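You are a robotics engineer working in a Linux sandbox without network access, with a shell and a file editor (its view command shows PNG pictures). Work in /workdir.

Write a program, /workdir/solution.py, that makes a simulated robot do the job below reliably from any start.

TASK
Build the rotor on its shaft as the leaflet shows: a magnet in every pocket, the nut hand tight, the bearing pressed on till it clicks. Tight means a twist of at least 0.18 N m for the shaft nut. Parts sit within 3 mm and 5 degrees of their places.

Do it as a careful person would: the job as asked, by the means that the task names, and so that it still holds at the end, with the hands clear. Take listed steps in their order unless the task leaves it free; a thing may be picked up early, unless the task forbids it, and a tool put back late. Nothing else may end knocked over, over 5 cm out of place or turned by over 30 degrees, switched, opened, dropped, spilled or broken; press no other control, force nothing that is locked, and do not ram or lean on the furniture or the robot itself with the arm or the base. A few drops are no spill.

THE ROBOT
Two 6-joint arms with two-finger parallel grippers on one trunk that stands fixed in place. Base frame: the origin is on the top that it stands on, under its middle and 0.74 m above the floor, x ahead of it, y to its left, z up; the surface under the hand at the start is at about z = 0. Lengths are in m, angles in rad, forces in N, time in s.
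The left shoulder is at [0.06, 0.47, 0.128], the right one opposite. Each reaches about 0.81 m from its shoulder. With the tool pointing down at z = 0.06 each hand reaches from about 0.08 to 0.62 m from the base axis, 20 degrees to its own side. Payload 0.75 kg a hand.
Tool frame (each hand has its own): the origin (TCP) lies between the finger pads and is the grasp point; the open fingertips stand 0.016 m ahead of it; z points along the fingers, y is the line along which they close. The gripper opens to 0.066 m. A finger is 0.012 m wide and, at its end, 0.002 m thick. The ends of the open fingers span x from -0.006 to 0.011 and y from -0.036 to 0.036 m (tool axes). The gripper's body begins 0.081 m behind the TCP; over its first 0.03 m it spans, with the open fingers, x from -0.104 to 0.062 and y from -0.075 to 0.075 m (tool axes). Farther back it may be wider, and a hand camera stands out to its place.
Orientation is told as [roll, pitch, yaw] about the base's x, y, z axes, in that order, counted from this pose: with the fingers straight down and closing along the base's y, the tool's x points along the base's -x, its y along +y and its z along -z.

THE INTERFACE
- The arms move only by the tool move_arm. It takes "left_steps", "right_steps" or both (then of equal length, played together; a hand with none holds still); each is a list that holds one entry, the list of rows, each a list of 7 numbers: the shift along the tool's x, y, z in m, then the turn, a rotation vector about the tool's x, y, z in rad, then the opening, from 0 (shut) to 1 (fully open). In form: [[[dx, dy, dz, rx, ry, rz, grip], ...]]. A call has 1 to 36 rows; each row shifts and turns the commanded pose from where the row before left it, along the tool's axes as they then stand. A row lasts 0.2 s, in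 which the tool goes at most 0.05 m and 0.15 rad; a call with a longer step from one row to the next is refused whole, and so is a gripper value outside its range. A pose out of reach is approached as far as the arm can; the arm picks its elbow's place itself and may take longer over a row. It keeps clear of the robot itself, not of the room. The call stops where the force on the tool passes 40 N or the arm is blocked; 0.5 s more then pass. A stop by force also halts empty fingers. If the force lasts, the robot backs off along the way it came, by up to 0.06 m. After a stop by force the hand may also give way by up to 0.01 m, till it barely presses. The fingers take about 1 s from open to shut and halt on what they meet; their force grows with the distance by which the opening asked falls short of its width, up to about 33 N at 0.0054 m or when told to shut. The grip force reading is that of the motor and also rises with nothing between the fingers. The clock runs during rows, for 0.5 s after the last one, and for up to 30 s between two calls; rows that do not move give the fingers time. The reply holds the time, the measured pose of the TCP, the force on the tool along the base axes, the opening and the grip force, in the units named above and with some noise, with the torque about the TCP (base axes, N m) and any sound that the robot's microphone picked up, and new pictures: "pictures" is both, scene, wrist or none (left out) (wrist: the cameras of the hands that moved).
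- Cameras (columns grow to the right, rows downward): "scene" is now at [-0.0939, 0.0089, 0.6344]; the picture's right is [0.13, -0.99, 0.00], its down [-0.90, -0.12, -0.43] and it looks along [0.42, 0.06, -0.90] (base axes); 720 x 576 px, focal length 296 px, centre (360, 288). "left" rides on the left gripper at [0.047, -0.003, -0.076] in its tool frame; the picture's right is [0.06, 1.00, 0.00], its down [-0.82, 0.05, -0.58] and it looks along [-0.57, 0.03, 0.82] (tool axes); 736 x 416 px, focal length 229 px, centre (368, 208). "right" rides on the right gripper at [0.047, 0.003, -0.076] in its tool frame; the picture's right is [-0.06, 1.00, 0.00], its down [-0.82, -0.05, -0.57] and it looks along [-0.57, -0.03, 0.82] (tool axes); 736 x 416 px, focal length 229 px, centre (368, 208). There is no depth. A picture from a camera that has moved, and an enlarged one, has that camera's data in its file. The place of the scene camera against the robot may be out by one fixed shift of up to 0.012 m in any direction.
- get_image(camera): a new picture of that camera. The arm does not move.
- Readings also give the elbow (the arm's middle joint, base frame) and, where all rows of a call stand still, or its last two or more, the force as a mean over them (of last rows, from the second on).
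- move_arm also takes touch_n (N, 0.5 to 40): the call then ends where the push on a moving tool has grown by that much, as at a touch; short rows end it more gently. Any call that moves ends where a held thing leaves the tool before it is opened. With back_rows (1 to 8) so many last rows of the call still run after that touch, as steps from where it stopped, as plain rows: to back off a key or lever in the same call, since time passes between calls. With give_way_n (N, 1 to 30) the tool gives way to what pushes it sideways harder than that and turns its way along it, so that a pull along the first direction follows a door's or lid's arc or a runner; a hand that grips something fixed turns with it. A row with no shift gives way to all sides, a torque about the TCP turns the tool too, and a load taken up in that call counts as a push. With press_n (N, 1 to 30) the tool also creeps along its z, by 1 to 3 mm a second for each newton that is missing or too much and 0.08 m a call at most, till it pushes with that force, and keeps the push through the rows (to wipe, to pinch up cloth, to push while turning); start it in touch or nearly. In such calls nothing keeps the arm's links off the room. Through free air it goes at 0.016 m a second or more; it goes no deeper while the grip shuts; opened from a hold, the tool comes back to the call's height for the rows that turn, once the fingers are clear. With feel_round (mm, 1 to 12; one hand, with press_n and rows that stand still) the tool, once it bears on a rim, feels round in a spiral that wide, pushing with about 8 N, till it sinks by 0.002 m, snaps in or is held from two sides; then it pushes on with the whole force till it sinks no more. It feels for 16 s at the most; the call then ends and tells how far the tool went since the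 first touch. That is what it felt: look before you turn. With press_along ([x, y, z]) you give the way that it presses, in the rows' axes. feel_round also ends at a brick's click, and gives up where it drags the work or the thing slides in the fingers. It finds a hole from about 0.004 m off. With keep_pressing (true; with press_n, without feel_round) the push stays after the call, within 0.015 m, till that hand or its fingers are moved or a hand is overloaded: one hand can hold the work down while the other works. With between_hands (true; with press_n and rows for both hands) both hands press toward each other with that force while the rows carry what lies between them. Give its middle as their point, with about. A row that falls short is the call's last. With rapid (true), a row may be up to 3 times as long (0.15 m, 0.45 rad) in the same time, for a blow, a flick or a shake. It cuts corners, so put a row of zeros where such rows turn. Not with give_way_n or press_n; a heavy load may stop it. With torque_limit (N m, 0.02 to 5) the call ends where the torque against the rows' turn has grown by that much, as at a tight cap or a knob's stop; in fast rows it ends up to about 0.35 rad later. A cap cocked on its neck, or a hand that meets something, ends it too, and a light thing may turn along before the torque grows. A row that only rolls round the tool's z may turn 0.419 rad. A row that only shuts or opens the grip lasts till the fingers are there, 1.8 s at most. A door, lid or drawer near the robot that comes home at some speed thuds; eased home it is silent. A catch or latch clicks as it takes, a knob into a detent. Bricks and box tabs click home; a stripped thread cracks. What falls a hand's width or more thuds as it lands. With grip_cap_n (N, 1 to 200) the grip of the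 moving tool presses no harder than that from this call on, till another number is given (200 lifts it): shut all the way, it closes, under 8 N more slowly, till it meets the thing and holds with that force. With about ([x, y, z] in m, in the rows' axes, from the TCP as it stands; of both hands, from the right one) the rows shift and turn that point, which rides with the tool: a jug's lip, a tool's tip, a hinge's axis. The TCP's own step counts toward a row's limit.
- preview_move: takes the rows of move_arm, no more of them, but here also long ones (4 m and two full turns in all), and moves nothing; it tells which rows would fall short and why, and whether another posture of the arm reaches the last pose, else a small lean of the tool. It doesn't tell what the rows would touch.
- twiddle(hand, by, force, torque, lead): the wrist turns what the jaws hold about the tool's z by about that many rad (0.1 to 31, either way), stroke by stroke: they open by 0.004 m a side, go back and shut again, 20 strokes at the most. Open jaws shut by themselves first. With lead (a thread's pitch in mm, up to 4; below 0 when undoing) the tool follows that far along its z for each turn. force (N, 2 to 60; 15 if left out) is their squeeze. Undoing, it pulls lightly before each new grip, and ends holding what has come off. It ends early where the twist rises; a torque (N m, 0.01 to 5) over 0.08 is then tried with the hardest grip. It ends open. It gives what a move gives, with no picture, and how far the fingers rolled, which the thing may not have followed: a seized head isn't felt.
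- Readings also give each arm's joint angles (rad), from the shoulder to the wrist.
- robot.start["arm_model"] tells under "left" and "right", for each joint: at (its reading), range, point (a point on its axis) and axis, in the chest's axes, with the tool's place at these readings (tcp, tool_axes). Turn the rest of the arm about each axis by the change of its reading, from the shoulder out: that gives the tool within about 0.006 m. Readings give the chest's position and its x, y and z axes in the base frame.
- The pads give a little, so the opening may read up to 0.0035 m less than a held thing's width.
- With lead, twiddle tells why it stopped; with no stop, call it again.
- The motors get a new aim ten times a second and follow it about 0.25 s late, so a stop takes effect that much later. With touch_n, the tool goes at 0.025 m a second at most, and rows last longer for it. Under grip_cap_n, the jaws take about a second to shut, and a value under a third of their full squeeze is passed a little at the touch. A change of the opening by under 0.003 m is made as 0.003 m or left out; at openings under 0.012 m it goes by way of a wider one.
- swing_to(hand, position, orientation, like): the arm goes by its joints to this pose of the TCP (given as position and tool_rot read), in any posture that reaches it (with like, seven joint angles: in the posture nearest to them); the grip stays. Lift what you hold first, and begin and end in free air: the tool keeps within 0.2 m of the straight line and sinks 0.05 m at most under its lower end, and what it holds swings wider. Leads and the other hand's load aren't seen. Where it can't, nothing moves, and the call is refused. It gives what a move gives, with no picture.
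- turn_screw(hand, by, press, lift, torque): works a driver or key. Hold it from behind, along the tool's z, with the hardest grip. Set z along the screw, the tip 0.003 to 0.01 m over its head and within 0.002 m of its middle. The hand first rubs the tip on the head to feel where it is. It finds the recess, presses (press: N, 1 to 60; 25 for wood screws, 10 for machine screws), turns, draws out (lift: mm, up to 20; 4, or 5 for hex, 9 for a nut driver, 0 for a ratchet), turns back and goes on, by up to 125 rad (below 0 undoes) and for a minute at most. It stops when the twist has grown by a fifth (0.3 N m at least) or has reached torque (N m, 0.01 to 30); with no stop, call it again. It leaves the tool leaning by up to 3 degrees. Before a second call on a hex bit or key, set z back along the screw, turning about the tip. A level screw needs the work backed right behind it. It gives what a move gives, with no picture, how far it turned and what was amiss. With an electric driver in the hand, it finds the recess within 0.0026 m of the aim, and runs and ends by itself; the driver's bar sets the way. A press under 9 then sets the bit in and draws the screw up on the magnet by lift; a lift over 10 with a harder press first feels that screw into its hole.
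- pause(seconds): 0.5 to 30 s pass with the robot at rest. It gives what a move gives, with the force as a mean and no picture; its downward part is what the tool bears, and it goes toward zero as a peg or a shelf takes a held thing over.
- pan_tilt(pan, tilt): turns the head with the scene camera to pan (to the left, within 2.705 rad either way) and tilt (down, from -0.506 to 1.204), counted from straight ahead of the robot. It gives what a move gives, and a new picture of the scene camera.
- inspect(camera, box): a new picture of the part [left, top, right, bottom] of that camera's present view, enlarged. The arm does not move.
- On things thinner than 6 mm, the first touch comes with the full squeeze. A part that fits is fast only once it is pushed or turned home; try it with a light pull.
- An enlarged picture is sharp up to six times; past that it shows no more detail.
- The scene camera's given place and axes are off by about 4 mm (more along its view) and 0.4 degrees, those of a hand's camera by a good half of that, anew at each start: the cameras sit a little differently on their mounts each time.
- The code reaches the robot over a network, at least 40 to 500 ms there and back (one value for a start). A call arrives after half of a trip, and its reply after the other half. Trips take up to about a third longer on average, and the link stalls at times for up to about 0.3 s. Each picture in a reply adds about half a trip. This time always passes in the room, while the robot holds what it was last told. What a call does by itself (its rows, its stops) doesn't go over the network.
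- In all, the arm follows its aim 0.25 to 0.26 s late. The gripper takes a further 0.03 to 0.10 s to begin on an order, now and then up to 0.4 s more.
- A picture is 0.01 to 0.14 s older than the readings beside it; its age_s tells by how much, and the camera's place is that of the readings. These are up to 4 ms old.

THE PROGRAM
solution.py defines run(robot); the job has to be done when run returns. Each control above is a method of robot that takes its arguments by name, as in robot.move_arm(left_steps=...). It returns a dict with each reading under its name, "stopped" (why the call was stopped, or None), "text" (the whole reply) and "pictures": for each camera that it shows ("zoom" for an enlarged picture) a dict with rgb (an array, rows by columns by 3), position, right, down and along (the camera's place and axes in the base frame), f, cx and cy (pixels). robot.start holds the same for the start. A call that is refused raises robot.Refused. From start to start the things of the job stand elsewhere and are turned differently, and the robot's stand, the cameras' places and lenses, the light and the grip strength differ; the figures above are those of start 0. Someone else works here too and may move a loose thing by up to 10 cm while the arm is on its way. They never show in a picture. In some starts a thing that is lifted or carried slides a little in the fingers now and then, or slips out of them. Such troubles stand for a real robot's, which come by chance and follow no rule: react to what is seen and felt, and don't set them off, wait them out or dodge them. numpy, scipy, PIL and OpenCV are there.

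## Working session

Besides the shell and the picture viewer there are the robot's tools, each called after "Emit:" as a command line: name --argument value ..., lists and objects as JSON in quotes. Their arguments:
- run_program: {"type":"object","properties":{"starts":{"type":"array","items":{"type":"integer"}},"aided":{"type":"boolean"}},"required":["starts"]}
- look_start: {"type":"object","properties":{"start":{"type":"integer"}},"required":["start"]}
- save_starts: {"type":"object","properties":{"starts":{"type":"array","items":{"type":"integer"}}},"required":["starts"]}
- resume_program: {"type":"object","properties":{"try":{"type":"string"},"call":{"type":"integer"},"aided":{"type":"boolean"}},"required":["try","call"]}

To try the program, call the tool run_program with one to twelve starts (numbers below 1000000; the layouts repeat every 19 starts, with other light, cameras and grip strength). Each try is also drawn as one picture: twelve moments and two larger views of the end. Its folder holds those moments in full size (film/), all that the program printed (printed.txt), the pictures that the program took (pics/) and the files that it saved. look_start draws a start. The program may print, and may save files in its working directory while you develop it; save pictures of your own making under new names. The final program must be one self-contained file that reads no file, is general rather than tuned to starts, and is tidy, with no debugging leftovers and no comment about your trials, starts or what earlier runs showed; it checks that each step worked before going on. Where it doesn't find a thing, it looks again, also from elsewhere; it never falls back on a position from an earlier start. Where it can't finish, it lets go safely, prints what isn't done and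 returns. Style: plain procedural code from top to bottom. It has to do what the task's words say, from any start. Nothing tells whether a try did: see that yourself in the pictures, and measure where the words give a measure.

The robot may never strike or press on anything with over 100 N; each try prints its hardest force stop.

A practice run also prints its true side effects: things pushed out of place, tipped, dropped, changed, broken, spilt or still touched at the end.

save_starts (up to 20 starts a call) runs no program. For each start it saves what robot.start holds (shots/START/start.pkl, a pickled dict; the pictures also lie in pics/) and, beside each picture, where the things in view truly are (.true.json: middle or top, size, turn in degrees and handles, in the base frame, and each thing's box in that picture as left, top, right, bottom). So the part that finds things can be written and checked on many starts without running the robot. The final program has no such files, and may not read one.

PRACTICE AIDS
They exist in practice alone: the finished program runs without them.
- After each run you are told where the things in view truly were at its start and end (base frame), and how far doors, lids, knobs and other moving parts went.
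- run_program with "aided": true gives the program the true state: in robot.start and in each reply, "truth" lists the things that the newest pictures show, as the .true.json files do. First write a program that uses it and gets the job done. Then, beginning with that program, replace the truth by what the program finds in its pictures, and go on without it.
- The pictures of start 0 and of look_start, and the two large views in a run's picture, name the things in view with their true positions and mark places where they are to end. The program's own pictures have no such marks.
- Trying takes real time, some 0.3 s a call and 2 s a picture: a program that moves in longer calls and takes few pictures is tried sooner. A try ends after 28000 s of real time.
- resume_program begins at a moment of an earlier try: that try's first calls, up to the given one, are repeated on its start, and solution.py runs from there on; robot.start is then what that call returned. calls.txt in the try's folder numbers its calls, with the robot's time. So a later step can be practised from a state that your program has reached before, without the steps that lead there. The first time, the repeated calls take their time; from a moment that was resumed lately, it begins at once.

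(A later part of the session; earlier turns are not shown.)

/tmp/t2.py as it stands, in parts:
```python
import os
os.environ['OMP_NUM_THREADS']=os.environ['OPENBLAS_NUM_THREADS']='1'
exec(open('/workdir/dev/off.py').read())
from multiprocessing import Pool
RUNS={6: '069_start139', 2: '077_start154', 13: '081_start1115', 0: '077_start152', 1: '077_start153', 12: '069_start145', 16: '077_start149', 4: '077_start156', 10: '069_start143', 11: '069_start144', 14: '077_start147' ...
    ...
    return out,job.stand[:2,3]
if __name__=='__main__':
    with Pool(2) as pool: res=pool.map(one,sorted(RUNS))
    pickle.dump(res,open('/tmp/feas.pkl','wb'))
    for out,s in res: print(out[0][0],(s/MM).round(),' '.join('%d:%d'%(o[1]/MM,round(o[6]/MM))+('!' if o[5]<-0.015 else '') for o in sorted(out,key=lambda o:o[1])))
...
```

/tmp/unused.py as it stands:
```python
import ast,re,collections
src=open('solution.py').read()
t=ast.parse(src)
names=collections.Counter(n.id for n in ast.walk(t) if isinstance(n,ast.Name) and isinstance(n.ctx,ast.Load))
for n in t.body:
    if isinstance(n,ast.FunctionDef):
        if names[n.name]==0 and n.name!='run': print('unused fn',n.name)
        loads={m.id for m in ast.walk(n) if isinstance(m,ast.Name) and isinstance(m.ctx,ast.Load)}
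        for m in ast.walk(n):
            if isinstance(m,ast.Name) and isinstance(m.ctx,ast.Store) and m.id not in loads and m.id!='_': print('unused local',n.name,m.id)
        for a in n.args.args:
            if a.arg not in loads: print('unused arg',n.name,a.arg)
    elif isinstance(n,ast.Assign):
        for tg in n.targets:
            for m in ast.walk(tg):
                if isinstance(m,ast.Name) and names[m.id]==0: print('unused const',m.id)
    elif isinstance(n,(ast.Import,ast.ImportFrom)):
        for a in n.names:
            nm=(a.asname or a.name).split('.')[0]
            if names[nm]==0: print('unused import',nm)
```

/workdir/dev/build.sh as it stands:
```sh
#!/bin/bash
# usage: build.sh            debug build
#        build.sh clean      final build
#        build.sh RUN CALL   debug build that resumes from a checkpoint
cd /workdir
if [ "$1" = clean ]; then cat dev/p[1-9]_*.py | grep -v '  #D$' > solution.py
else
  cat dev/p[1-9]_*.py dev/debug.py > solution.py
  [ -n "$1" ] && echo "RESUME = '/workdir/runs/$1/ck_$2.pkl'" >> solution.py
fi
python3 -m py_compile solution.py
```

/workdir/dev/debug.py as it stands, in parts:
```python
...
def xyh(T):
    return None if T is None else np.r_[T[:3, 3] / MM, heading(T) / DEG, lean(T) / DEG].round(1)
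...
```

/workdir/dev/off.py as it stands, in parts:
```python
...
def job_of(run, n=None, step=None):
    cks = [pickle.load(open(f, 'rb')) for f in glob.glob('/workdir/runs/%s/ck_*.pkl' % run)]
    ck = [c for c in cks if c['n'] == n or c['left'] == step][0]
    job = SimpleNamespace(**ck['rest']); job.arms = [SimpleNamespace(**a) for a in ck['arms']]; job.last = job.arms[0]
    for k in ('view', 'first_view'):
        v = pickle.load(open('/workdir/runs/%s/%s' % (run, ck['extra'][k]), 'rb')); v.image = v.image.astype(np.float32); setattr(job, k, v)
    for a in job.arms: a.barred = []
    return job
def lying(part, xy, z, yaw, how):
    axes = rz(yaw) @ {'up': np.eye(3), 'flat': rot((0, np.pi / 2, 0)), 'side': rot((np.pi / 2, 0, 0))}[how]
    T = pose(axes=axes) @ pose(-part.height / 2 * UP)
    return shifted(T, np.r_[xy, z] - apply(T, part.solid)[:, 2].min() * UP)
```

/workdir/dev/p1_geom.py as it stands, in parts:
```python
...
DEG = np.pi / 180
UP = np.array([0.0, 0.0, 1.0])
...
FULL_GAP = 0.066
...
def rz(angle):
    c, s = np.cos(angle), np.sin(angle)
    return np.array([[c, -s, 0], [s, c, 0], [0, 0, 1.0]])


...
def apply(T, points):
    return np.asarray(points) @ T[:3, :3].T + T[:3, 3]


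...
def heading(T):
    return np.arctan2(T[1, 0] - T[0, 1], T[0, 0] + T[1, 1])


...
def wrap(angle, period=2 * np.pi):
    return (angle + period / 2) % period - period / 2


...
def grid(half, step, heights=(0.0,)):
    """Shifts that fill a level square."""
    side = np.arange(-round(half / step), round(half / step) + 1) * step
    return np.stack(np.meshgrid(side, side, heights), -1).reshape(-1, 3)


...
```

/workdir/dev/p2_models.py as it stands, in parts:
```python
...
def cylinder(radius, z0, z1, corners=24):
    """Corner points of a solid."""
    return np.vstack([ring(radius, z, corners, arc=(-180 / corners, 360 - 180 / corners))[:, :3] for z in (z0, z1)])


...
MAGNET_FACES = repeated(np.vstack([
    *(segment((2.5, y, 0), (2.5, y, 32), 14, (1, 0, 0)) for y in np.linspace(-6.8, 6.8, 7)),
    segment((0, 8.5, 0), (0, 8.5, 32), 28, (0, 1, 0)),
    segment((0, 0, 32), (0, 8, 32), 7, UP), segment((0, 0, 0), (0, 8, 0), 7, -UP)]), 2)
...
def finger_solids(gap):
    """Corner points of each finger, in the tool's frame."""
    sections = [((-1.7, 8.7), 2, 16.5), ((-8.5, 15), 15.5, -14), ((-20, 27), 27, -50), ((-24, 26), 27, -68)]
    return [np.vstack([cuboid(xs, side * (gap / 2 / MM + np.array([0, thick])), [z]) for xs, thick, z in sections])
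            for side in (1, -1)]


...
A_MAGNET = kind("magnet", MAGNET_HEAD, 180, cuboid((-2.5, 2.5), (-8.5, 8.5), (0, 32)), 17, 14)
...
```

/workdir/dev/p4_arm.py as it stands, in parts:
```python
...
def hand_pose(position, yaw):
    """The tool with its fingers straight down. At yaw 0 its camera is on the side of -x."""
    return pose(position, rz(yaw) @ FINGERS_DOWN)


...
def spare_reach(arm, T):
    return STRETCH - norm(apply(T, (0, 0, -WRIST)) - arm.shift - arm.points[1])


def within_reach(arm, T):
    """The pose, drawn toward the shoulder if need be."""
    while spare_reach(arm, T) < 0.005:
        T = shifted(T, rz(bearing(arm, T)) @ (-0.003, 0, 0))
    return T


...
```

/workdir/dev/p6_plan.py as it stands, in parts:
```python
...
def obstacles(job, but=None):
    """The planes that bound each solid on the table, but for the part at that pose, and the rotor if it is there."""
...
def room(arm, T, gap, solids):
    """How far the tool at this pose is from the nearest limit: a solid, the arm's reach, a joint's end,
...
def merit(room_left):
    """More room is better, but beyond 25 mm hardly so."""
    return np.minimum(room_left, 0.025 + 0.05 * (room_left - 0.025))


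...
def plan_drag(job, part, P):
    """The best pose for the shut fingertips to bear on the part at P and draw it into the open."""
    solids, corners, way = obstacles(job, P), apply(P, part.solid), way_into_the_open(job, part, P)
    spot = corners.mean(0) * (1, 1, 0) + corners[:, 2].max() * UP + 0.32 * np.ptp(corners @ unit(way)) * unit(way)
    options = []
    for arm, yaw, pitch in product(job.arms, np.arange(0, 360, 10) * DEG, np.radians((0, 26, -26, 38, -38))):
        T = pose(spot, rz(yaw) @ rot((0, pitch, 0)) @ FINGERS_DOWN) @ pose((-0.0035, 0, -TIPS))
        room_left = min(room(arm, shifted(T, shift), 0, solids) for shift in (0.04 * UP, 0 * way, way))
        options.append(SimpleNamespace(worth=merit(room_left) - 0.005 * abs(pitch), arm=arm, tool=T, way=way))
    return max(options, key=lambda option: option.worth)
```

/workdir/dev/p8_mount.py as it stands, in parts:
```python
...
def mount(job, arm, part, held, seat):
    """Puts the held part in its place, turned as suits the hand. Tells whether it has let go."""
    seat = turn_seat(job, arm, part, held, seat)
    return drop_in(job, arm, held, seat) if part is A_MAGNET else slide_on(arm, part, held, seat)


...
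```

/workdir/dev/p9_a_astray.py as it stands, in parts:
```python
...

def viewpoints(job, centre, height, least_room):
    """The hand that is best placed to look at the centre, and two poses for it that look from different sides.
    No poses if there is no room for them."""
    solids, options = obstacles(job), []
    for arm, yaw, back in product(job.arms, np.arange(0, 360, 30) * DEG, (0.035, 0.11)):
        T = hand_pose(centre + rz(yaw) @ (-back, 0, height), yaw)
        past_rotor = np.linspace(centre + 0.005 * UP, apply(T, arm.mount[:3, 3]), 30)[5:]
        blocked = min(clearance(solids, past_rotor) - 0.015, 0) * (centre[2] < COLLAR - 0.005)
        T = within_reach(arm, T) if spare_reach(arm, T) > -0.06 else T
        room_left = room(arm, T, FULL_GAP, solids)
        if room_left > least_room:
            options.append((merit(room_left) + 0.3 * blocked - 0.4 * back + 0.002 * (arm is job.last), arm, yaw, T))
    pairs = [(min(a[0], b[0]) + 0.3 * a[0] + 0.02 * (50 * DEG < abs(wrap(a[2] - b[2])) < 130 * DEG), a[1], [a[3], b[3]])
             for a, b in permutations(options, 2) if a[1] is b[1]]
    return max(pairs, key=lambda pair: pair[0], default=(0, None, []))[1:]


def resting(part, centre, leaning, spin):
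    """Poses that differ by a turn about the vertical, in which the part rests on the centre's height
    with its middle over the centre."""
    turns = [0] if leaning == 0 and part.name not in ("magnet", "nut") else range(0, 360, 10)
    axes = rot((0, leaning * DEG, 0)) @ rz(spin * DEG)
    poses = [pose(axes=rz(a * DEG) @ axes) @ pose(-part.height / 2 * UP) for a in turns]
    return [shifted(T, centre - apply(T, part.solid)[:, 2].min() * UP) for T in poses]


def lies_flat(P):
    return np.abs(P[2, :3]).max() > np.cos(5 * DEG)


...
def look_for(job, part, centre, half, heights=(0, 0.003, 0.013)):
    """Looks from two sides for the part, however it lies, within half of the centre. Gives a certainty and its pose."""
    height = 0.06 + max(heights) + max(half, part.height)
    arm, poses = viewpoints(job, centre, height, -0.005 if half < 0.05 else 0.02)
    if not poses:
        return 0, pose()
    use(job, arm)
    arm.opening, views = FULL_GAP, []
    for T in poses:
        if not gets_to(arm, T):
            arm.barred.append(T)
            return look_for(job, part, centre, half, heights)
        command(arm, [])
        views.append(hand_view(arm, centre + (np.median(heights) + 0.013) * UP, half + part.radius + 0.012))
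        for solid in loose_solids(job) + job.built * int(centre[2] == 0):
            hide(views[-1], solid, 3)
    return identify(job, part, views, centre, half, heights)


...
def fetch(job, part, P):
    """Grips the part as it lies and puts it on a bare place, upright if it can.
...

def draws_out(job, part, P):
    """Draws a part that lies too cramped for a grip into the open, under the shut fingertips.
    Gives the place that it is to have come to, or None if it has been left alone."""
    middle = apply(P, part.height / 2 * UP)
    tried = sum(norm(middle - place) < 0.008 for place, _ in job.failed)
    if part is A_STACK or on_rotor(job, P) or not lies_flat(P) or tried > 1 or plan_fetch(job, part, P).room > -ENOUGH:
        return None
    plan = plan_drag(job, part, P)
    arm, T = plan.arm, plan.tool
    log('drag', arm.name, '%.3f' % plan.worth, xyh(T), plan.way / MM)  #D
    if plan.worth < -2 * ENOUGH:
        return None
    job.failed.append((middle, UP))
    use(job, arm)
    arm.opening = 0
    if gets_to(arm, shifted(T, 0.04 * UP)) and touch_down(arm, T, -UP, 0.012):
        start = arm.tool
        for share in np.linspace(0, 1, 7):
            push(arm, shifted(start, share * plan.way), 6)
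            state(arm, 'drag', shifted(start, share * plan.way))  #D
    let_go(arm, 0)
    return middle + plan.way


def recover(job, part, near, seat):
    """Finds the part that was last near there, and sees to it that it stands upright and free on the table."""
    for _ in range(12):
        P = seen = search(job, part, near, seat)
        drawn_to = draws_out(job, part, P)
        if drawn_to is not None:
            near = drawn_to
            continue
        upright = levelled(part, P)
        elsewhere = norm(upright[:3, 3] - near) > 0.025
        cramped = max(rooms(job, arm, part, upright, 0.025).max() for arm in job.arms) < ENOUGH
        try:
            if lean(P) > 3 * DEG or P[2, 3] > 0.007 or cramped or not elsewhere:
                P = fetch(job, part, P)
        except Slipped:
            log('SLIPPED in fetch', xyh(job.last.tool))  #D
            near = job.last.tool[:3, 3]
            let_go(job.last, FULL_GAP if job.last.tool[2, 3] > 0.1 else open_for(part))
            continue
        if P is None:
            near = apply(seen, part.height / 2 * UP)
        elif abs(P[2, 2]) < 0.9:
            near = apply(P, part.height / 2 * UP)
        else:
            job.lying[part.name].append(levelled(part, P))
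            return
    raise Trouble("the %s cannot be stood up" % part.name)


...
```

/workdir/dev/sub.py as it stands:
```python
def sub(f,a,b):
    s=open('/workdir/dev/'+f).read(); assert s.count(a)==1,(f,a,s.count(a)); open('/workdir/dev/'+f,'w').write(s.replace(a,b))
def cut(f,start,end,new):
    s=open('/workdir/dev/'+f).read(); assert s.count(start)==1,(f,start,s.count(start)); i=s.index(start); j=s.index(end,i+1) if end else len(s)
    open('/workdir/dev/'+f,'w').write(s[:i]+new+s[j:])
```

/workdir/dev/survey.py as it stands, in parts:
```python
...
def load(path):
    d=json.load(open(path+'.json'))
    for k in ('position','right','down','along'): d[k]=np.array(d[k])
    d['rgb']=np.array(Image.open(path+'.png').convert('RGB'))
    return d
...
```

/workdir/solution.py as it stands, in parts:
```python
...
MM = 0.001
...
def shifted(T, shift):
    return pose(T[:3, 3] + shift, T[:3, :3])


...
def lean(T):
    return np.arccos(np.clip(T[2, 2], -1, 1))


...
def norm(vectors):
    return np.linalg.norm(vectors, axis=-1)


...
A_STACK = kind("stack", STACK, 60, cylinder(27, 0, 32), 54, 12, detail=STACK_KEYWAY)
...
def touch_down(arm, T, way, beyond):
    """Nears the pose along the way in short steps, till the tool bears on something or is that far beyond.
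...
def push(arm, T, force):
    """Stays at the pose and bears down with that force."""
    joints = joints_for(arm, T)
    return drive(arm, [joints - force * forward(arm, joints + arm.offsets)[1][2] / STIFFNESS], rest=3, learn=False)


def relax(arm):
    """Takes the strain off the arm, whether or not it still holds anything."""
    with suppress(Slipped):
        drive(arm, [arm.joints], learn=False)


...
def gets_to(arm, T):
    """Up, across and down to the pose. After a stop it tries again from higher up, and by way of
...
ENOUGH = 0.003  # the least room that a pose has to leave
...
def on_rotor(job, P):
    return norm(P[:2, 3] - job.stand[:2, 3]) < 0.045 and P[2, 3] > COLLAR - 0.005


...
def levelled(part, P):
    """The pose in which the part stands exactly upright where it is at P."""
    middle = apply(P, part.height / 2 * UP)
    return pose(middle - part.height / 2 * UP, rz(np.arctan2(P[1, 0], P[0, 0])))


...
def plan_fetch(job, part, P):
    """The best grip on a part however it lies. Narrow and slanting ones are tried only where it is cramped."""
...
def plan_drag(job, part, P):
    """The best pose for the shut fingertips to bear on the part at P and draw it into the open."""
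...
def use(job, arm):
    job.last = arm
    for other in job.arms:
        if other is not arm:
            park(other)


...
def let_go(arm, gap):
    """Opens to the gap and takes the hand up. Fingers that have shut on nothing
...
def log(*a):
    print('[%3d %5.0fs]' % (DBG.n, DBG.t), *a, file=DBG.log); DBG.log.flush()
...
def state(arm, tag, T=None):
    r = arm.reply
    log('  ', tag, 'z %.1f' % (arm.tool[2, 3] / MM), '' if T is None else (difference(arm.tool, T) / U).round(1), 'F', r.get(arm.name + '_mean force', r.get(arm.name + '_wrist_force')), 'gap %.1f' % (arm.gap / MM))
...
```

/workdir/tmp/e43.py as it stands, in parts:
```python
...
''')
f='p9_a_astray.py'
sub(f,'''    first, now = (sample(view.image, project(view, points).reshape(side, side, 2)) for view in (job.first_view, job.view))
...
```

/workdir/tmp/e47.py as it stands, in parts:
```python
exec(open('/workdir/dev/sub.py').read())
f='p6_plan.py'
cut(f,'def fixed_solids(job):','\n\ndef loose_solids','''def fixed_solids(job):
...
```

```bash
cd /workdir && python3 - <<'E'
exec(open('/workdir/dev/sub.py').read())
sub('p6_plan.py',"np.radians((0, 26, -26, 38, -38))","np.radians((0, 22, -22, 34, -34, 45, -45))")
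f='p9_a_astray.py'
cut(f,'def viewpoints(','def resting(','''def share_in_sight(job, centre, half, eye):
    """How much of the free table within half of the centre the rotor leaves in sight from there."""
    solids = [ConvexHull(solid).equations for solid in job.built]
    rays = np.linspace(grid(half, half / 4) + centre + 0.015 * UP, eye, 40)
    blocked = np.any([(rays @ planes[:, :3].T + planes[:, 3]).max(-1) < 0.003 for planes in solids], 0)
    return np.mean(~blocked[:, ~blocked[0]].any(0))


def viewpoints(job, centre, half, height, least_room):
    """The hand that is best placed to look within half of the centre, and two poses for it that look from
    different sides. No poses if there is no room for them."""
    solids, options = obstacles(job), []
    for arm, yaw, back in product(job.arms, np.arange(0, 360, 30) * DEG, (0.035, 0.11)):
        T = hand_pose(centre + rz(yaw) @ (-back, 0, height), yaw)
        T = within_reach(arm, T) if spare_reach(arm, T) > -0.06 else T
        room_left = room(arm, T, FULL_GAP, solids)
        if room_left > least_room:
            sight = share_in_sight(job, centre, half, apply(T, arm.mount[:3, 3])) if centre[2] == 0 else 1
            options.append((merit(room_left) + 0.1 * sight - 0.4 * back + 0.002 * (arm is job.last), arm, yaw, T))
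    pairs = [(min(a[0], b[0]) + 0.3 * a[0] + 0.02 * (50 * DEG < abs(wrap(a[2] - b[2])) < 130 * DEG), a[1], [a[3], b[3]])
             for a, b in permutations(options, 2) if a[1] is b[1]]
    return max(pairs, key=lambda pair: pair[0], default=(0, None, []))[1:]


''')
sub(f,"viewpoints(job, centre, height, -0.005","viewpoints(job, centre, half, height, -0.005")
E
cat dev/sub.py; grep -n "viewpoints\|def grid" -A0 dev/p*.py; grep -n "def grid" -A6 dev/p1_geom.py
cat > /tmp/t7.py <<'E'
import os
os.environ['OMP_NUM_THREADS']=os.environ['OPENBLAS_NUM_THREADS']='1'
exec(open('/workdir/dev/off.py').read())
exec(open('/tmp/t2.py').read().split('\n')[4])
from multiprocessing import Pool
old=open('/workdir/dev/old/v18/p9_a_astray.py').read()
exec(old[old.index('def viewpoints('):old.index('def resting(')].replace('def viewpoints','def old_viewpoints'))
res=pickle.load(open('/tmp/feas.pkl','rb'))
def vis(job,arm,T,P):
    sh=np.mean([a.shift for a in job.arms],0)*(1,1,0)
    sol=[ConvexHull(s).equations for s in job.built+[cylinder(52,0,45)+sh]+[apply(T,f) for f in finger_solids(FULL_GAP)]]
    pts=apply(P,MAGNET_FACES[:,:3]); pts=pts[pts[:,2]>pts[:,2].max()-0.001]
    rays=np.linspace(pts,apply(T,arm.mount[:3,3]),80)[2:]
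    return np.mean(~np.any([(rays@p[:,:3].T+p[:,3]).max(-1)<0 for p in sol],0).any(0))
def one(item):
    out,_=item; k=out[0][0]; job=job_of(RUNS[k],step=10); rng=np.random.default_rng(k); R=[]
    for _,r,xy,yaw,z,w,rm in out:
        if r>0.075: continue
        P=lying(A_MAGNET,xy,z,yaw,'flat'); c=np.r_[xy+rng.normal(0,0.006,2)+(0.005,0),0]
        row=[k,r]
        for arm,poses in (old_viewpoints(job,c,0.105,-0.005),viewpoints(job,c,0.025,0.105,-0.005)):
            v=[vis(job,arm,T,P) for T in poses]; row+=[min(v),max(v),min(room(arm,T,FULL_GAP,obstacles(job)) for T in poses),abs(wrap(heading(poses[0])-heading(poses[1])))/DEG]
        R.append(row)
    return R
if __name__=='__main__':
    with Pool(2) as pool: R=np.array(sum(pool.map(one,res),[]))
    print(len(R))
    for name,c in (('old',2),('new',6)):
        print(name,'worse view: <0.3 %.2f <0.6 %.2f <0.9 %.2f'%tuple(np.mean(R[:,c]<t) for t in (0.3,0.6,0.9)),'room<0 %.2f <5 %.2f'%(np.mean(R[:,c+2]<0),np.mean(R[:,c+2]<0.005)),'angle<45 %.2f'%np.mean(R[:,c+3]<45))
    print(R[R[:,6]<0.6]*(1,1000,1,1,1000,1,1,1,1000,1))
E
time python3 /tmp/t7.py
```

```text
def sub(f,a,b):
    s=open('/workdir/dev/'+f).read(); assert s.count(a)==1,(f,a,s.count(a)); open('/workdir/dev/'+f,'w').write(s.replace(a,b))
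def cut(f,start,end,new):
    s=open('/workdir/dev/'+f).read(); assert s.count(start)==1,(f,start,s.count(start)); i=s.index(start); j=s.index(end,i+1) if end else len(s)
    open('/workdir/dev/'+f,'w').write(s[:i]+new+s[j:])
dev/p1_geom.py:102:def grid(half, step, heights=(0.0,)):
--
dev/p9_a_astray.py:37:def viewpoints(job, centre, half, height, least_room):
--
dev/p9_a_astray.py:133:    arm, poses = viewpoints(job, centre, half, height, -0.005 if half < 0.05 else 0.02)
102:def grid(half, step, heights=(0.0,)):
103-    """Shifts that fill a level square."""
104-    side = np.arange(-round(half / step), round(half / step) + 1) * step
105-    return np.stack(np.meshgrid(side, side, heights), -1).reshape(-1, 3)
106-
107-
108-# The part of the table that is searched, in square cells.
171
old worse view: <0.3 0.01 <0.6 0.01 <0.9 0.01 room<0 0.00 <5 0.00 angle<45 1.00
new worse view: <0.3 0.00 <0.6 0.00 <0.9 0.00 room<0 0.00 <5 0.01 angle<45 1.00
[]
real	1m13.208s
user	2m19.887s
sys	0m1.291s
```

```bash
cd /workdir && grep -n "def heading" -A5 dev/p1_geom.py; grep -n "def wrap" -A4 dev/p1_geom.py; cat > /tmp/t8.py <<'E'
exec(open('/tmp/t7.py').read().split("if __name__")[0])
print(np.array(one(res[13]))*(1,1000,1,1,1000,1,1,1,1000,1))
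job=job_of('085_start1134',n=123); off=job.stand[:2,3]-(0.1,-0.05)
P=lying(A_MAGNET,np.array((0.056,-0.039))+off,0.012,102*DEG,'flat'); c=np.array((0.062,-0.0438,0))
for arm,poses in (old_viewpoints(job,c,0.105,-0.005),viewpoints(job,c,0.025,0.105,-0.005)):
    print(arm.name,[(xyh(T),vis(job,arm,T,P),room(arm,T,FULL_GAP,obstacles(job))) for T in poses])
E
python3 /tmp/t8.py
```

```text
82:def heading(T):
83-    return np.arctan2(T[1, 0] - T[0, 1], T[0, 0] + T[1, 1])
84-
85-
86-def lean(T):
87-    return np.arccos(np.clip(T[2, 2], -1, 1))
90:def wrap(angle, period=2 * np.pi):
91-    return (angle + period / 2) % period - period / 2
92-
93-
94-def norm(vectors):
[[13.   47.9   1.    1.   41.    0.    1.    1.   41.    0.  ]
 [13.   45.72  1.    1.   10.5   0.    1.    1.    0.84  0.  ]
 [13.   42.21  1.    1.   23.87  0.    1.    1.   23.87  0.  ]
 [13.   74.59  1.    1.   57.    0.    1.    1.   57.    0.  ]
 [13.   55.78  0.14  1.   10.5   0.    1.    1.    4.55  0.  ]
 [13.   73.42  1.    1.   26.26  0.    1.    1.   26.26  0.  ]
 [13.   59.58  1.    1.   57.    0.    1.    1.   57.    0.  ]
 [13.   36.47  1.    1.   57.    0.    1.    1.   57.    0.  ]]
left [(array([ 79.5, -13.5, 105. ,   0. , 180. ]), np.float64(1.0), np.float64(0.007357092326079145)), (array([ 97. , -43.8, 105. ,   0. , 180. ]), np.float64(0.0), np.float64(0.007637209704022825))]
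left [(array([ 79.5, -13.5, 105. ,   0. , 180. ]), np.float64(1.0), np.float64(0.007357092326079145)), (array([ 62. ,  -8.8, 105. ,   0. , 180. ]), np.float64(1.0), np.float64(-0.001914960899043236))]
```

```bash
cd /workdir && dev/build.sh 085_start1134 123 && cat /tmp/hook.txt >> solution.py && echo built
```

```text
built
```

Emit:
resume_program --try "084_start1134" --call 156

```text
start 1134: the program ran to its end; ended at 1366 s after 554 calls; force stops 0; side effects: none; picture: runs/087_start1134/film.png
truly, at the start (base frame, m): lamination stack middle [0.206, 0.055, 0.016], turned 51.0 degrees; brass end disc middle [0.065, 0.092, 0.017], turned -120.0 degrees; brass end disc middle [0.065, 0.188, 0.017], turned -40.0 degrees; magnet blank middle [0.072, -0.19, 0.02], turned -90.0 degrees; magnet blank middle [0.072, -0.24, 0.02], turned -90.0 degrees; magnet blank middle [0.072, -0.29, 0.02], turned -90.0 degrees; magnet blank middle [0.128, -0.19, 0.02], turned -90.0 degrees; magnet blank middle [0.128, -0.24, 0.02], turned -90.0 degrees; magnet blank middle [0.128, -0.29, 0.02], turned -90.0 degrees; shaft nut middle [0.211, -0.283, 0.005], turned -143.0 degrees; rotor bearing middle [0.228, -0.351, 0.005], turned -149.0 degrees; clipboard middle [0.365, 0.41, 0.009], turned -95.0 degrees
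truly, at the end (base frame, m): lamination stack middle [0.1, -0.05, 0.066], turned -91.0 degrees; brass end disc middle [0.1, -0.05, 0.085], turned -92.0 degrees; brass end disc middle [0.1, -0.05, 0.047], turned -90.0 degrees; rotor bearing middle [0.1, -0.05, 0.104], turned 161.0 degrees; clipboard middle [0.365, 0.41, 0.009], turned -95.0 degrees
The nut is tightened with 0.34 N m.
The bearing is home, with a click.
```

```bash
cd /workdir && cut -c1-200 runs/087_start1134/log.txt | head -90
```

```text
[133   286s] look_for magnet [ 94.01 -58.24  81.7 ] 0.025 0.35 [ 74.8 -46.6  83.8 154.8   2.4] [ 74. -46. 100.] 
[142   297s] new things [[82.0, -89.0, 0.0], [63.0, -43.0, 0.0], [190.0, 30.0, 0.0], [94.0, -248.0, 0.0], [-242.0, 38.0, 0.0], [336.0, 318.0, 0.0], [637.0, -420.0, 0.0]] near [ 94.01 -88.24 150.  ] []
[151   317s] look_for magnet [ 94.01 -88.24   0.  ] 0.025 0.22 [ 102.  -110.8   20.7  156.    84.5] [ 118. -111.   22.] 
[162   343s] look_for magnet [ 62.59 -43.33   0.  ] 0.025 0.94 [ 46.3 -31.2  15.3 -80.8  92.9] [ 49. -47.  14.] 
[162   343s] drag right -0.001 [  41.7  -71.3   27.2 -110.   135. ] [-10.35 -38.64   0.  ]
[168   385s]    touch z 35.6 [ 0.5 -0.3 -0.6 -0.1  0.1 -0.3] F [0.09, -0.1, 0.42] gap 0.0
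[169   387s]    touch z 32.7 [ 0.  -0.  -0.5 -0.1  0.  -0.2] F [0.06, -0.18, 0.93] gap 0.0
[170   388s]    touch z 30.9 [-0.1  0.8  0.8  0.1  0.1 -0.1] F [-0.22, 0.19, 2.02] gap 0.0
[171   390s]    touch z 30.6 [-0.   1.6  3.4  0.5  0.  -0.1] F [0.3, -1.4, 6.65] gap 0.0
[172   392s]    drag z 30.3 [-0.  -0.  -0.3 -0.  -0.1  0.2] F [0.05, -0.16, 12.92] gap 0.0
[173   393s]    drag z 30.5 [ 1.   1.9 -0.1  0.3  0.  -0.4] F [0.14, 4.46, 8.36] gap 0.0
[174   395s]    drag z 30.7 [ 0.5  0.5  0.1 -0.1  0.3 -0.4] F [0.23, 3.55, 5.89] gap 0.0
[175   396s]    drag z 30.5 [ 1.4  1.4 -0.1  0.   0.1 -0.3] F [0.48, 3.87, 7.62] gap 0.0
[176   398s]    drag z 30.4 [ 1.3  0.2 -0.2  0.1 -0.1 -0.2] F [0.07, 3.36, 5.12] gap 0.0
[177   400s]    drag z 30.6 [ 0.9  0.6 -0.1 -0.   0.4 -0.4] F [0.05, 2.95, 5.52] gap 0.0
[178   401s]    drag z 26.9 [ 0.  -3.8 -3.7 -0.6  0.2 -0.2] F [-0.13, 1.2, 0.8] gap 0.0
[192   429s] look_for magnet [ 39.1  -85.53   0.  ] 0.025 0.59 [ -9.6 -79.    1.6  16.4  87.6] [  6. -76.   2.] 
[192   429s] fetch right -0.004 [  7.7 -84.7  14.1 -79.2 157. ] 39.3 False [ 0.   0.   0.  16.4 87.6]
[198   458s] again 0.45 [ 0.4 -0.4  4.6  0.2 -1.8  0.4] 
[201   462s] again 0.38 [-1.5 -0.6  0.1 -0.4 -0.9  0.9] 
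[203   466s]    touch z 29.0 [-0.2  0.4  1.2  0.2  0.1 -0.2] F [-0.12, 0.2, 1.4] gap 39.0
[204   467s]    touch z 24.8 [-0.1  0.1 -0.2 -0.   0.1 -0.3] F [0.15, -1.85, 0.53] gap 39.0
[205   469s]    touch z 22.6 [-0.   0.8  0.3  0.  -0.  -0.2] F [0.04, -1.84, 0.56] gap 39.0
[206   471s]    touch z 20.2 [ 0.4  1.8  0.7  0.5 -0.  -0.1] F [-0.23, -0.15, 0.83] gap 39.0
[207   472s]    touch z 17.4 [ 0.9  0.3  0.7  0.2 -0.1 -0.1] F [0.26, -1.19, 0.52] gap 39.0
[208   474s]    touch z 16.8 [ 0.8  1.1  2.8  0.2  0.3 -0.5] F [0.93, -8.09, 9.6] gap 38.9
[210   477s]    shut z 17.0 [ 0.4  3.5 -2.5  0.2  0.3 -0.6] F [0.22, -0.64, 0.17] gap 30.4
[211   478s]    lift z 19.3 [ 0.  -0.2 -2.3 -0.5 -0.1  0.1] F [-0.17, 2.05, -1.5] gap 30.4
[212   480s]    lift z 22.9 [ 0.1  0.3 -2.4 -0.3 -0.1  0.2] F [-0.46, 2.24, -1.59] gap 30.4
[213   482s] put at [146.8  73.8  13.3 161.5 156.7] [ 157.3   87.1    3.3 -103.6   87.6]
[219   508s]    touch z 19.0 [ 0.7 -1.6 -3.3 -0.6 -0.1 -0. ] F [-0.26, -4.24, -0.01] gap 30.4
[220   510s]    touch z 19.2 [ 0.3 -0.4 -0.1 -0.3  0.1 -0. ] F [-0.33, 1.47, 0.42] gap 30.4
[221   511s]    touch z 18.6 [ 0.7  0.4  2.3 -0.1 -0.1 -0. ] F [0.06, 1.51, 0.1] gap 30.4
[222   513s]    touch z 16.8 [ 0.2  0.1  3.5  0.  -0.  -0.3] F [-0.26, -2.63, 0.41] gap 30.4
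[223   515s]    touch z 16.7 [ 0.1  0.6  6.4  0.1 -0.5  0.2] F [-1.22, -0.23, 13.07] gap 30.4
[237   546s] look_for magnet [152.2   72.66   0.  ] 0.025 0.81 [ 158.9   87.6    4.5 -113.8   90.8] [153.  73.   4.] 
[237   546s] fetch left 0.044 [ 157.    82.2   18.6 -109.9  133. ] 29.3 True [ 0.   0.   0.  74.   0.1]
[242   564s] again 0.99 [ 0.7  4.   1.4 -1.6 -2.8 -0.2] 
[245   568s] again 0.98 [-0.4 -0.5 -0.4 -1.8 -2.7 -0.2] 
[248   573s]    touch z 23.5 [-0.8  0.5 -1.8 -0.  -0.  -0.6] F [-1.1, 1.47, 0.53] gap 29.6
[249   574s]    touch z 24.9 [ 0.2 -0.4  1.5 -0.3 -0.1 -0.5] F [-0.92, 1.84, 0.78] gap 29.6
[250   576s]    touch z 20.2 [-0.5 -0.5 -1.1 -0.3 -0.3 -0.4] F [-0.13, 0.87, 0.67] gap 29.6
[251   578s]    touch z 18.3 [-0.4 -0.4 -1.   0.2  0.1 -0. ] F [-0.77, 2.62, 1.1] gap 29.6
[252   579s]    touch z 18.1 [ 1.3 -0.1  1.  -0.2 -0.2 -0.1] F [-1.18, 9.55, 10.81] gap 30.1
[254   582s]    shut z 18.6 [-0.1 -2.8 -0.7 -0.1 -0.1 -0.2] F [0.6, -0.62, -0.35] gap 15.7
[255   584s]    lift z 20.5 [-1.4 -1.1 -1.5  0.2 -0.1 -0.1] F [1.18, -2.05, -0.5] gap 15.7
[256   586s]    lift z 23.5 [-0.5 -0.9 -1.3  0.1 -0.2  0. ] F [0.96, -1.85, -2.14] gap 15.7
[257   587s] put at [160.7  61.6  23.8 -49.4 137.9] [152.   72.    0.  134.    0.1]
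[262   604s]    touch z 31.4 [ 0.9 -0.1 -1.4  0.  -0.1 -0.1] F [1.26, -3.5, -0.4] gap 15.7
[263   605s]    touch z 29.1 [ 0.8 -0.4 -0.7 -0.3 -0.2 -0.1] F [0.24, -0.64, -0.08] gap 15.7
[264   607s]    touch z 28.7 [ 1.1 -0.2  1.9 -0.4 -0.1 -0.1] F [-0.37, 0.89, 1.58] gap 15.7
[265   608s]    touch z 28.1 [ 1.  -0.4  4.3 -0.4  0.1  0.1] F [0.51, -0.5, 10.57] gap 15.7
[268   615s] RECOVERED [152.9  71.5   0.1 134.1   0. ]
[268   615s] ===== magnet 1 checkpoint 268
[273   628s]   locate magnet ['0.97 [ 121.2 -198.6    5.4    0.1]', '0.97 [ 121.3 -198.6    5.3    0.2]', '0.97 [ 121.2 -198.6    5.4    0.1]', '0.51 [ 114.8 -198.5    3.5   -1.9]']
[273   628s] lying magnet 0.97 [ 121.2 -198.6    5.4    0.1    0. ] 
[277   632s]   locate magnet ['0.96 [ 121.3 -198.6    5.5    0. ]', '0.96 [ 121.3 -198.6    5.6    0. ]', '0.96 [ 121.3 -198.6    5.5  180. ]', '0.54 [ 126.1 -198.9    6.1  179.9]']
[277   632s] lying magnet 0.96 [ 121.3 -198.6    5.5    0.     0. ] 
[278   634s]    glide z 52.8 [-0.9 -0.7 -1.5  0.  -0.1  0.3] F [0.02, -0.14, 1.01] gap 29.4
[279   636s]    glide z 49.7 [ 0.3  0.1 -0.1  0.  -0.1  0.1] F [-0.18, 0.0, 0.97] gap 29.4
[280   637s]    glide z 45.9 [ 0.5 -0.1  0.7  0.1 -0.   0.1] F [0.11, 0.32, 0.98] gap 29.4
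[281   638s]    glide z 40.2 [ 0.5  0.4 -0.3 -0.2  0.   0.2] F [-0.2, 0.34, 0.95] gap 29.4
[282   640s]    glide z 36.3 [ 0.   0.2  0.4 -0.2  0.   0.3] F [-0.43, 0.23, 1.41] gap 29.4
[282   640s]    settled z 36.3 [ 0.   0.2  0.4 -0.2  0.   0.3] F [-0.43, 0.23, 1.41] gap 29.4
[283   641s]    shut z 35.6 [-0.5  0.3 -0.3  0.  -0.   0.2] F [0.13, -0.2, 3.91] gap 15.8
[284   641s] held magnet 0.84 0.83 [ 0.5 -0.2  0.4 -0.  -0.1  0.1] in hand [ 3.51 -0.15 30.47] at [ 120.8 -198.5    5.1   -0.1    0.1] 
[289   649s] held magnet 0.80 0.83 [-0.2 -0.   0.6 -0.   0.2 -0.1] in hand [ 3.32 -0.16 31.11] at [ 76.  -70.3  98.2  30.2   0.7] 
[290   649s] stack 0.96 [ 94.2 -58.1  49.5 180.    0.1] 
[291   652s]    glide z 126.3 [ 0.1  0.5  1.9  0.3 -0.  -0.3] F [0.32, 0.77, 0.75] gap 15.8
[292   653s]    glide z 119.9 [-0.2 -0.2  0.3  0.1  0.  -0.1] F [0.13, 0.03, 0.68] gap 15.8
[293   654s]    glide z 115.4 [-0.1  0.1  0.6  0.3  0.   0. ] F [0.34, 0.08, 0.67] gap 15.8
[293   654s]    over z 115.4 [-0.1  0.1  0.6  0.3  0.   0. ] F [0.34, 0.08, 0.67] gap 15.8
[294   656s]    lower 79.3 z 112.3 [-0.7 -0.   1.9 -0.2  0.1  0.1] F [-0.32, -2.67, 5.96] gap 15.8
[295   658s]    lower 76.2 z 107.7 [-0.5  0.2  0.4 -0.3  0.1  0.2] F [-0.38, -0.8, 1.28] gap 15.8
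[296   660s]    lower 71.6 z 106.0 [-0.6  0.   3.3 -0.2  0.1  0.2] F [-0.21, -0.15, 1.16] gap 15.8
[297   666s]    wiggled z 99.4 [-0.6  0.2 -1.6 -0.5 -0.   0.2] F [-0.46, -1.43, -2.0] gap 15.8
[297   666s] reached 68.3
[301   671s] stack 0.98 [ 94.1 -58.3  49.4 179.2   0.1] 
[301   671s] pocket 173 156 0.86 0.33 1 rim 0.95
[301   671s] ===== magnet 2 checkpoint 301
[305   678s]   locate magnet ['1.00 [150.5  72.2   0.6 130. ]', '0.99 [150.5  72.2   0.8 130.3]', '0.99 [150.5  72.2   0.8 130.3]', '0.46 [149.4  73.5  -0.4 111. ]']
[305   678s] lying magnet 1.00 [150.5  72.2   0.6 130.    0. ] 
[312   687s]   locate magnet ['1.00 [150.4  71.9   0.5 130.3]', '1.00 [150.4  71.9   0.5 130.3]', '0.55 [152.3  73.7   0.9 130.3]', '0.51 [149.5  73.   -0.1 112.1]']
[312   687s] lying magnet 1.00 [150.4  71.9   0.5 130.3   0.1] 
[313   689s]    glide z 46.6 [-0.3  0.3 -0.6 -0.1  0.1  0.2] F [0.51, 2.72, 0.34] gap 28.8
[314   690s]    glide z 43.2 [-0.2  0.1  0.   0.1 -0.   0.2] F [0.6, 1.92, 0.76] gap 28.8
[315   691s]    glide z 38.7 [-0.7  0.2 -0.4  0.2  0.1  0.2] F [-0.35, 0.78, 1.1] gap 28.8
[316   693s]    glide z 36.3 [-0.5 -0.1  1.3  0.3 -0.   0.2] F [-0.17, 0.83, 0.78] gap 28.8
[317   694s]    glide z 31.3 [-0.6 -0.6  0.4 -0.1  0.   0.2] F [-0.37, -0.55, 0.81] gap 28.8
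[320   698s]    settled z 31.1 [ 0.1 -0.4  0.2 -0.1 -0.   0.2] F [-0.56, -2.83, -0.57] gap 28.8
```

```bash
cd /workdir && python3 - <<'E'
exec(open('/workdir/dev/sub.py').read())
f='p9_a_astray.py'
cut(f,'def draws_out(','def recover(','''def draw_out(job, part, P):
    """As a last resort, draws a part that lies too cramped for a grip into the open, under the shut fingertips.
    Gives the place where it should be then, or None if it has been left alone."""
    middle = apply(P, part.height / 2 * UP)
    failures = sum(norm(middle - place) < 0.008 for place, _ in job.failed)
    if part is A_STACK or on_rotor(job, P) or not lies_flat(P) or failures > 2:
        return None
    if plan_fetch(job, part, P).room > (0 if failures else -0.01):
        return None
    plan = plan_drag(job, part, P)
    arm, T = plan.arm, plan.tool
    log('drag', arm.name, '%.3f' % plan.worth, xyh(T), plan.way / MM)  #D
    if plan.worth < -2 * ENOUGH:
        return None
    job.failed.append((middle, UP))
    use(job, arm)
    arm.opening = 0
    if gets_to(arm, shifted(T, 0.04 * UP)) and touch_down(arm, T, -UP, 0.012):
        start = arm.tool
        for share in np.linspace(0, 1, 7):
            if not push(arm, shifted(start, share * plan.way), 6):
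                break
            state(arm, 'drag', shifted(start, share * plan.way))  #D
    with suppress(Slipped):
        let_go(arm, 0)
    return middle + plan.way


''')
sub(f,'''        drawn_to = draws_out(job, part, P)
        if drawn_to is not None:
            near = drawn_to
            continue
        upright = levelled(part, P)
''','''        upright = levelled(part, P)
''')
sub(f,'''        try:
            if lean(P) > 3 * DEG or P[2, 3] > 0.007 or cramped or not elsewhere:
                P = fetch(job, part, P)
''','''        try:
            if lean(P) > 3 * DEG or P[2, 3] > 0.007 or cramped or not elsewhere:
                drawn_to = draw_out(job, part, P)
                if drawn_to is not None:
                    near = drawn_to
                    continue
                P = fetch(job, part, P)
''')
sub(f,'''    with suppress(Slipped):
        let_go(arm, 0)
    return middle''','''    let_go(arm, 0)
    return middle''')
E
grep -n "def recover" -A32 dev/p9_a_astray.py; dev/build.sh clean; head -22 solution.py; awk 'length>120' solution.py; python3 /tmp/unused.py; grep -n "log(\|state(\|#D" solution.py; wc -l solution.py; md5sum solution.py
```

```text
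264:def recover(job, part, near, seat):
265-    """Finds the part that was last near there, and sees to it that it stands upright and free on the table."""
266-    for _ in range(12):
267-        P = seen = search(job, part, near, seat)
268-        upright = levelled(part, P)
269-        elsewhere = norm(upright[:3, 3] - near) > 0.025
270-        cramped = max(rooms(job, arm, part, upright, 0.025).max() for arm in job.arms) < ENOUGH
271-        try:
272-            if lean(P) > 3 * DEG or P[2, 3] > 0.007 or cramped or not elsewhere:
273-                drawn_to = draw_out(job, part, P)
274-                if drawn_to is not None:
275-                    near = drawn_to
276-                    continue
277-                P = fetch(job, part, P)
278-        except Slipped:
279-            log('SLIPPED in fetch', xyh(job.last.tool))  #D
280-            near = job.last.tool[:3, 3]
281-            let_go(job.last, FULL_GAP if job.last.tool[2, 3] > 0.1 else open_for(part))
282-            continue
283-        if P is None:
284-            near = apply(seen, part.height / 2 * UP)
285-        elif abs(P[2, 2]) < 0.9:
286-            near = apply(P, part.height / 2 * UP)
287-        else:
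288-            job.lying[part.name].append(levelled(part, P))
289-            return
290-    raise Trouble("the %s cannot be stood up" % part.name)
291-
292-
293-def turn_over(job, part):
294-    """Turns the part that stands on the table onto its edge, and from there onto its other face."""
295-    P, sided = overturned(part, job.lying[part.name].pop()), SimpleNamespace(**dict(vars(part), sided=True))
296-    for _ in range(4):
"""Builds the rotor on its shaft: disc, stack, six magnets, disc, nut, bearing.

The things are found by fitting their outlines to the head camera's picture. Each arm is calibrated by
looking at the shaft's stand. Then each part is seen again from close by, gripped, seen in the hand,
mounted, and checked in its place. A part that has been moved or has fallen is searched for and stood up.
"""
import re
from contextlib import suppress
from itertools import permutations, product
from types import SimpleNamespace

import cv2
import numpy as np
from scipy.optimize import least_squares
from scipy.spatial import ConvexHull
from scipy.spatial.transform import Rotation


class Trouble(Exception):
    """Something that keeps the job from being finished."""


420:    return np.exp(np.average(np.log(good + 0.02), weights=1 / alike.sum(1))) * min(1, 1.5 * seen.mean())
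2094 solution.py
a60f32d86b1198dde95ca4d648918dd6  solution.py
```

```bash
cd /workdir && python3 - <<'E'
exec(open('/workdir/dev/sub.py').read())
f='p9_a_astray.py'
cut(f,'def share_in_sight(','def viewpoints(','''def share_in_sight(solids, centre, half, eye):
    """How much of the free table within half of the centre the solids leave in sight from there."""
    rays = np.linspace(grid(half, half / 4) + centre + 0.018 * UP, eye, 30)
    blocked = np.any([(rays @ planes[:, :3].T + planes[:, 3]).max(-1) < 0.002 for planes in solids], 0)
    return np.sum(~blocked.any(0)) / max(np.sum(~blocked[0]), 1)


''')
sub(f,"share_in_sight(job, centre, half, apply","share_in_sight(solids, centre, half, apply")
E
sed -i 's/abs(wrap(heading(poses\[0\])-heading(poses\[1\])))/norm(rotvec(inv(poses[0])@poses[1]))/' /tmp/t7.py
time python3 /tmp/t7.py; python3 /tmp/t8.py | tail -2
dev/build.sh clean; awk 'length>120' solution.py; python3 /tmp/unused.py; md5sum solution.py; mkdir -p dev/old/v19 && cp dev/p[1-9]_*.py solution.py dev/old/v19/
```

```text
171
old worse view: <0.3 0.01 <0.6 0.01 <0.9 0.01 room<0 0.00 <5 0.00 angle<45 0.00
new worse view: <0.3 0.00 <0.6 0.00 <0.9 0.00 room<0 0.00 <5 0.01 angle<45 0.00
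[]
left [(array([ 79.5, -13.5, 105. ,   0. , 180. ]), np.float64(1.0), np.float64(0.007357092326079145)), (array([ 97. , -43.8, 105. ,   0. , 180. ]), np.float64(0.0), np.float64(0.007637209704022825))]
left [(array([ 79.5, -13.5, 105. ,   0. , 180. ]), np.float64(1.0), np.float64(0.007357092326079145)), (array([ 62. ,  -8.8, 105. ,   0. , 180. ]), np.float64(1.0), np.float64(-0.001914960899043236))]
057c424ae1760187e4d4d53276d8e2db  solution.py
real	1m23.762s
user	2m41.127s
sys	0m1.287s
```

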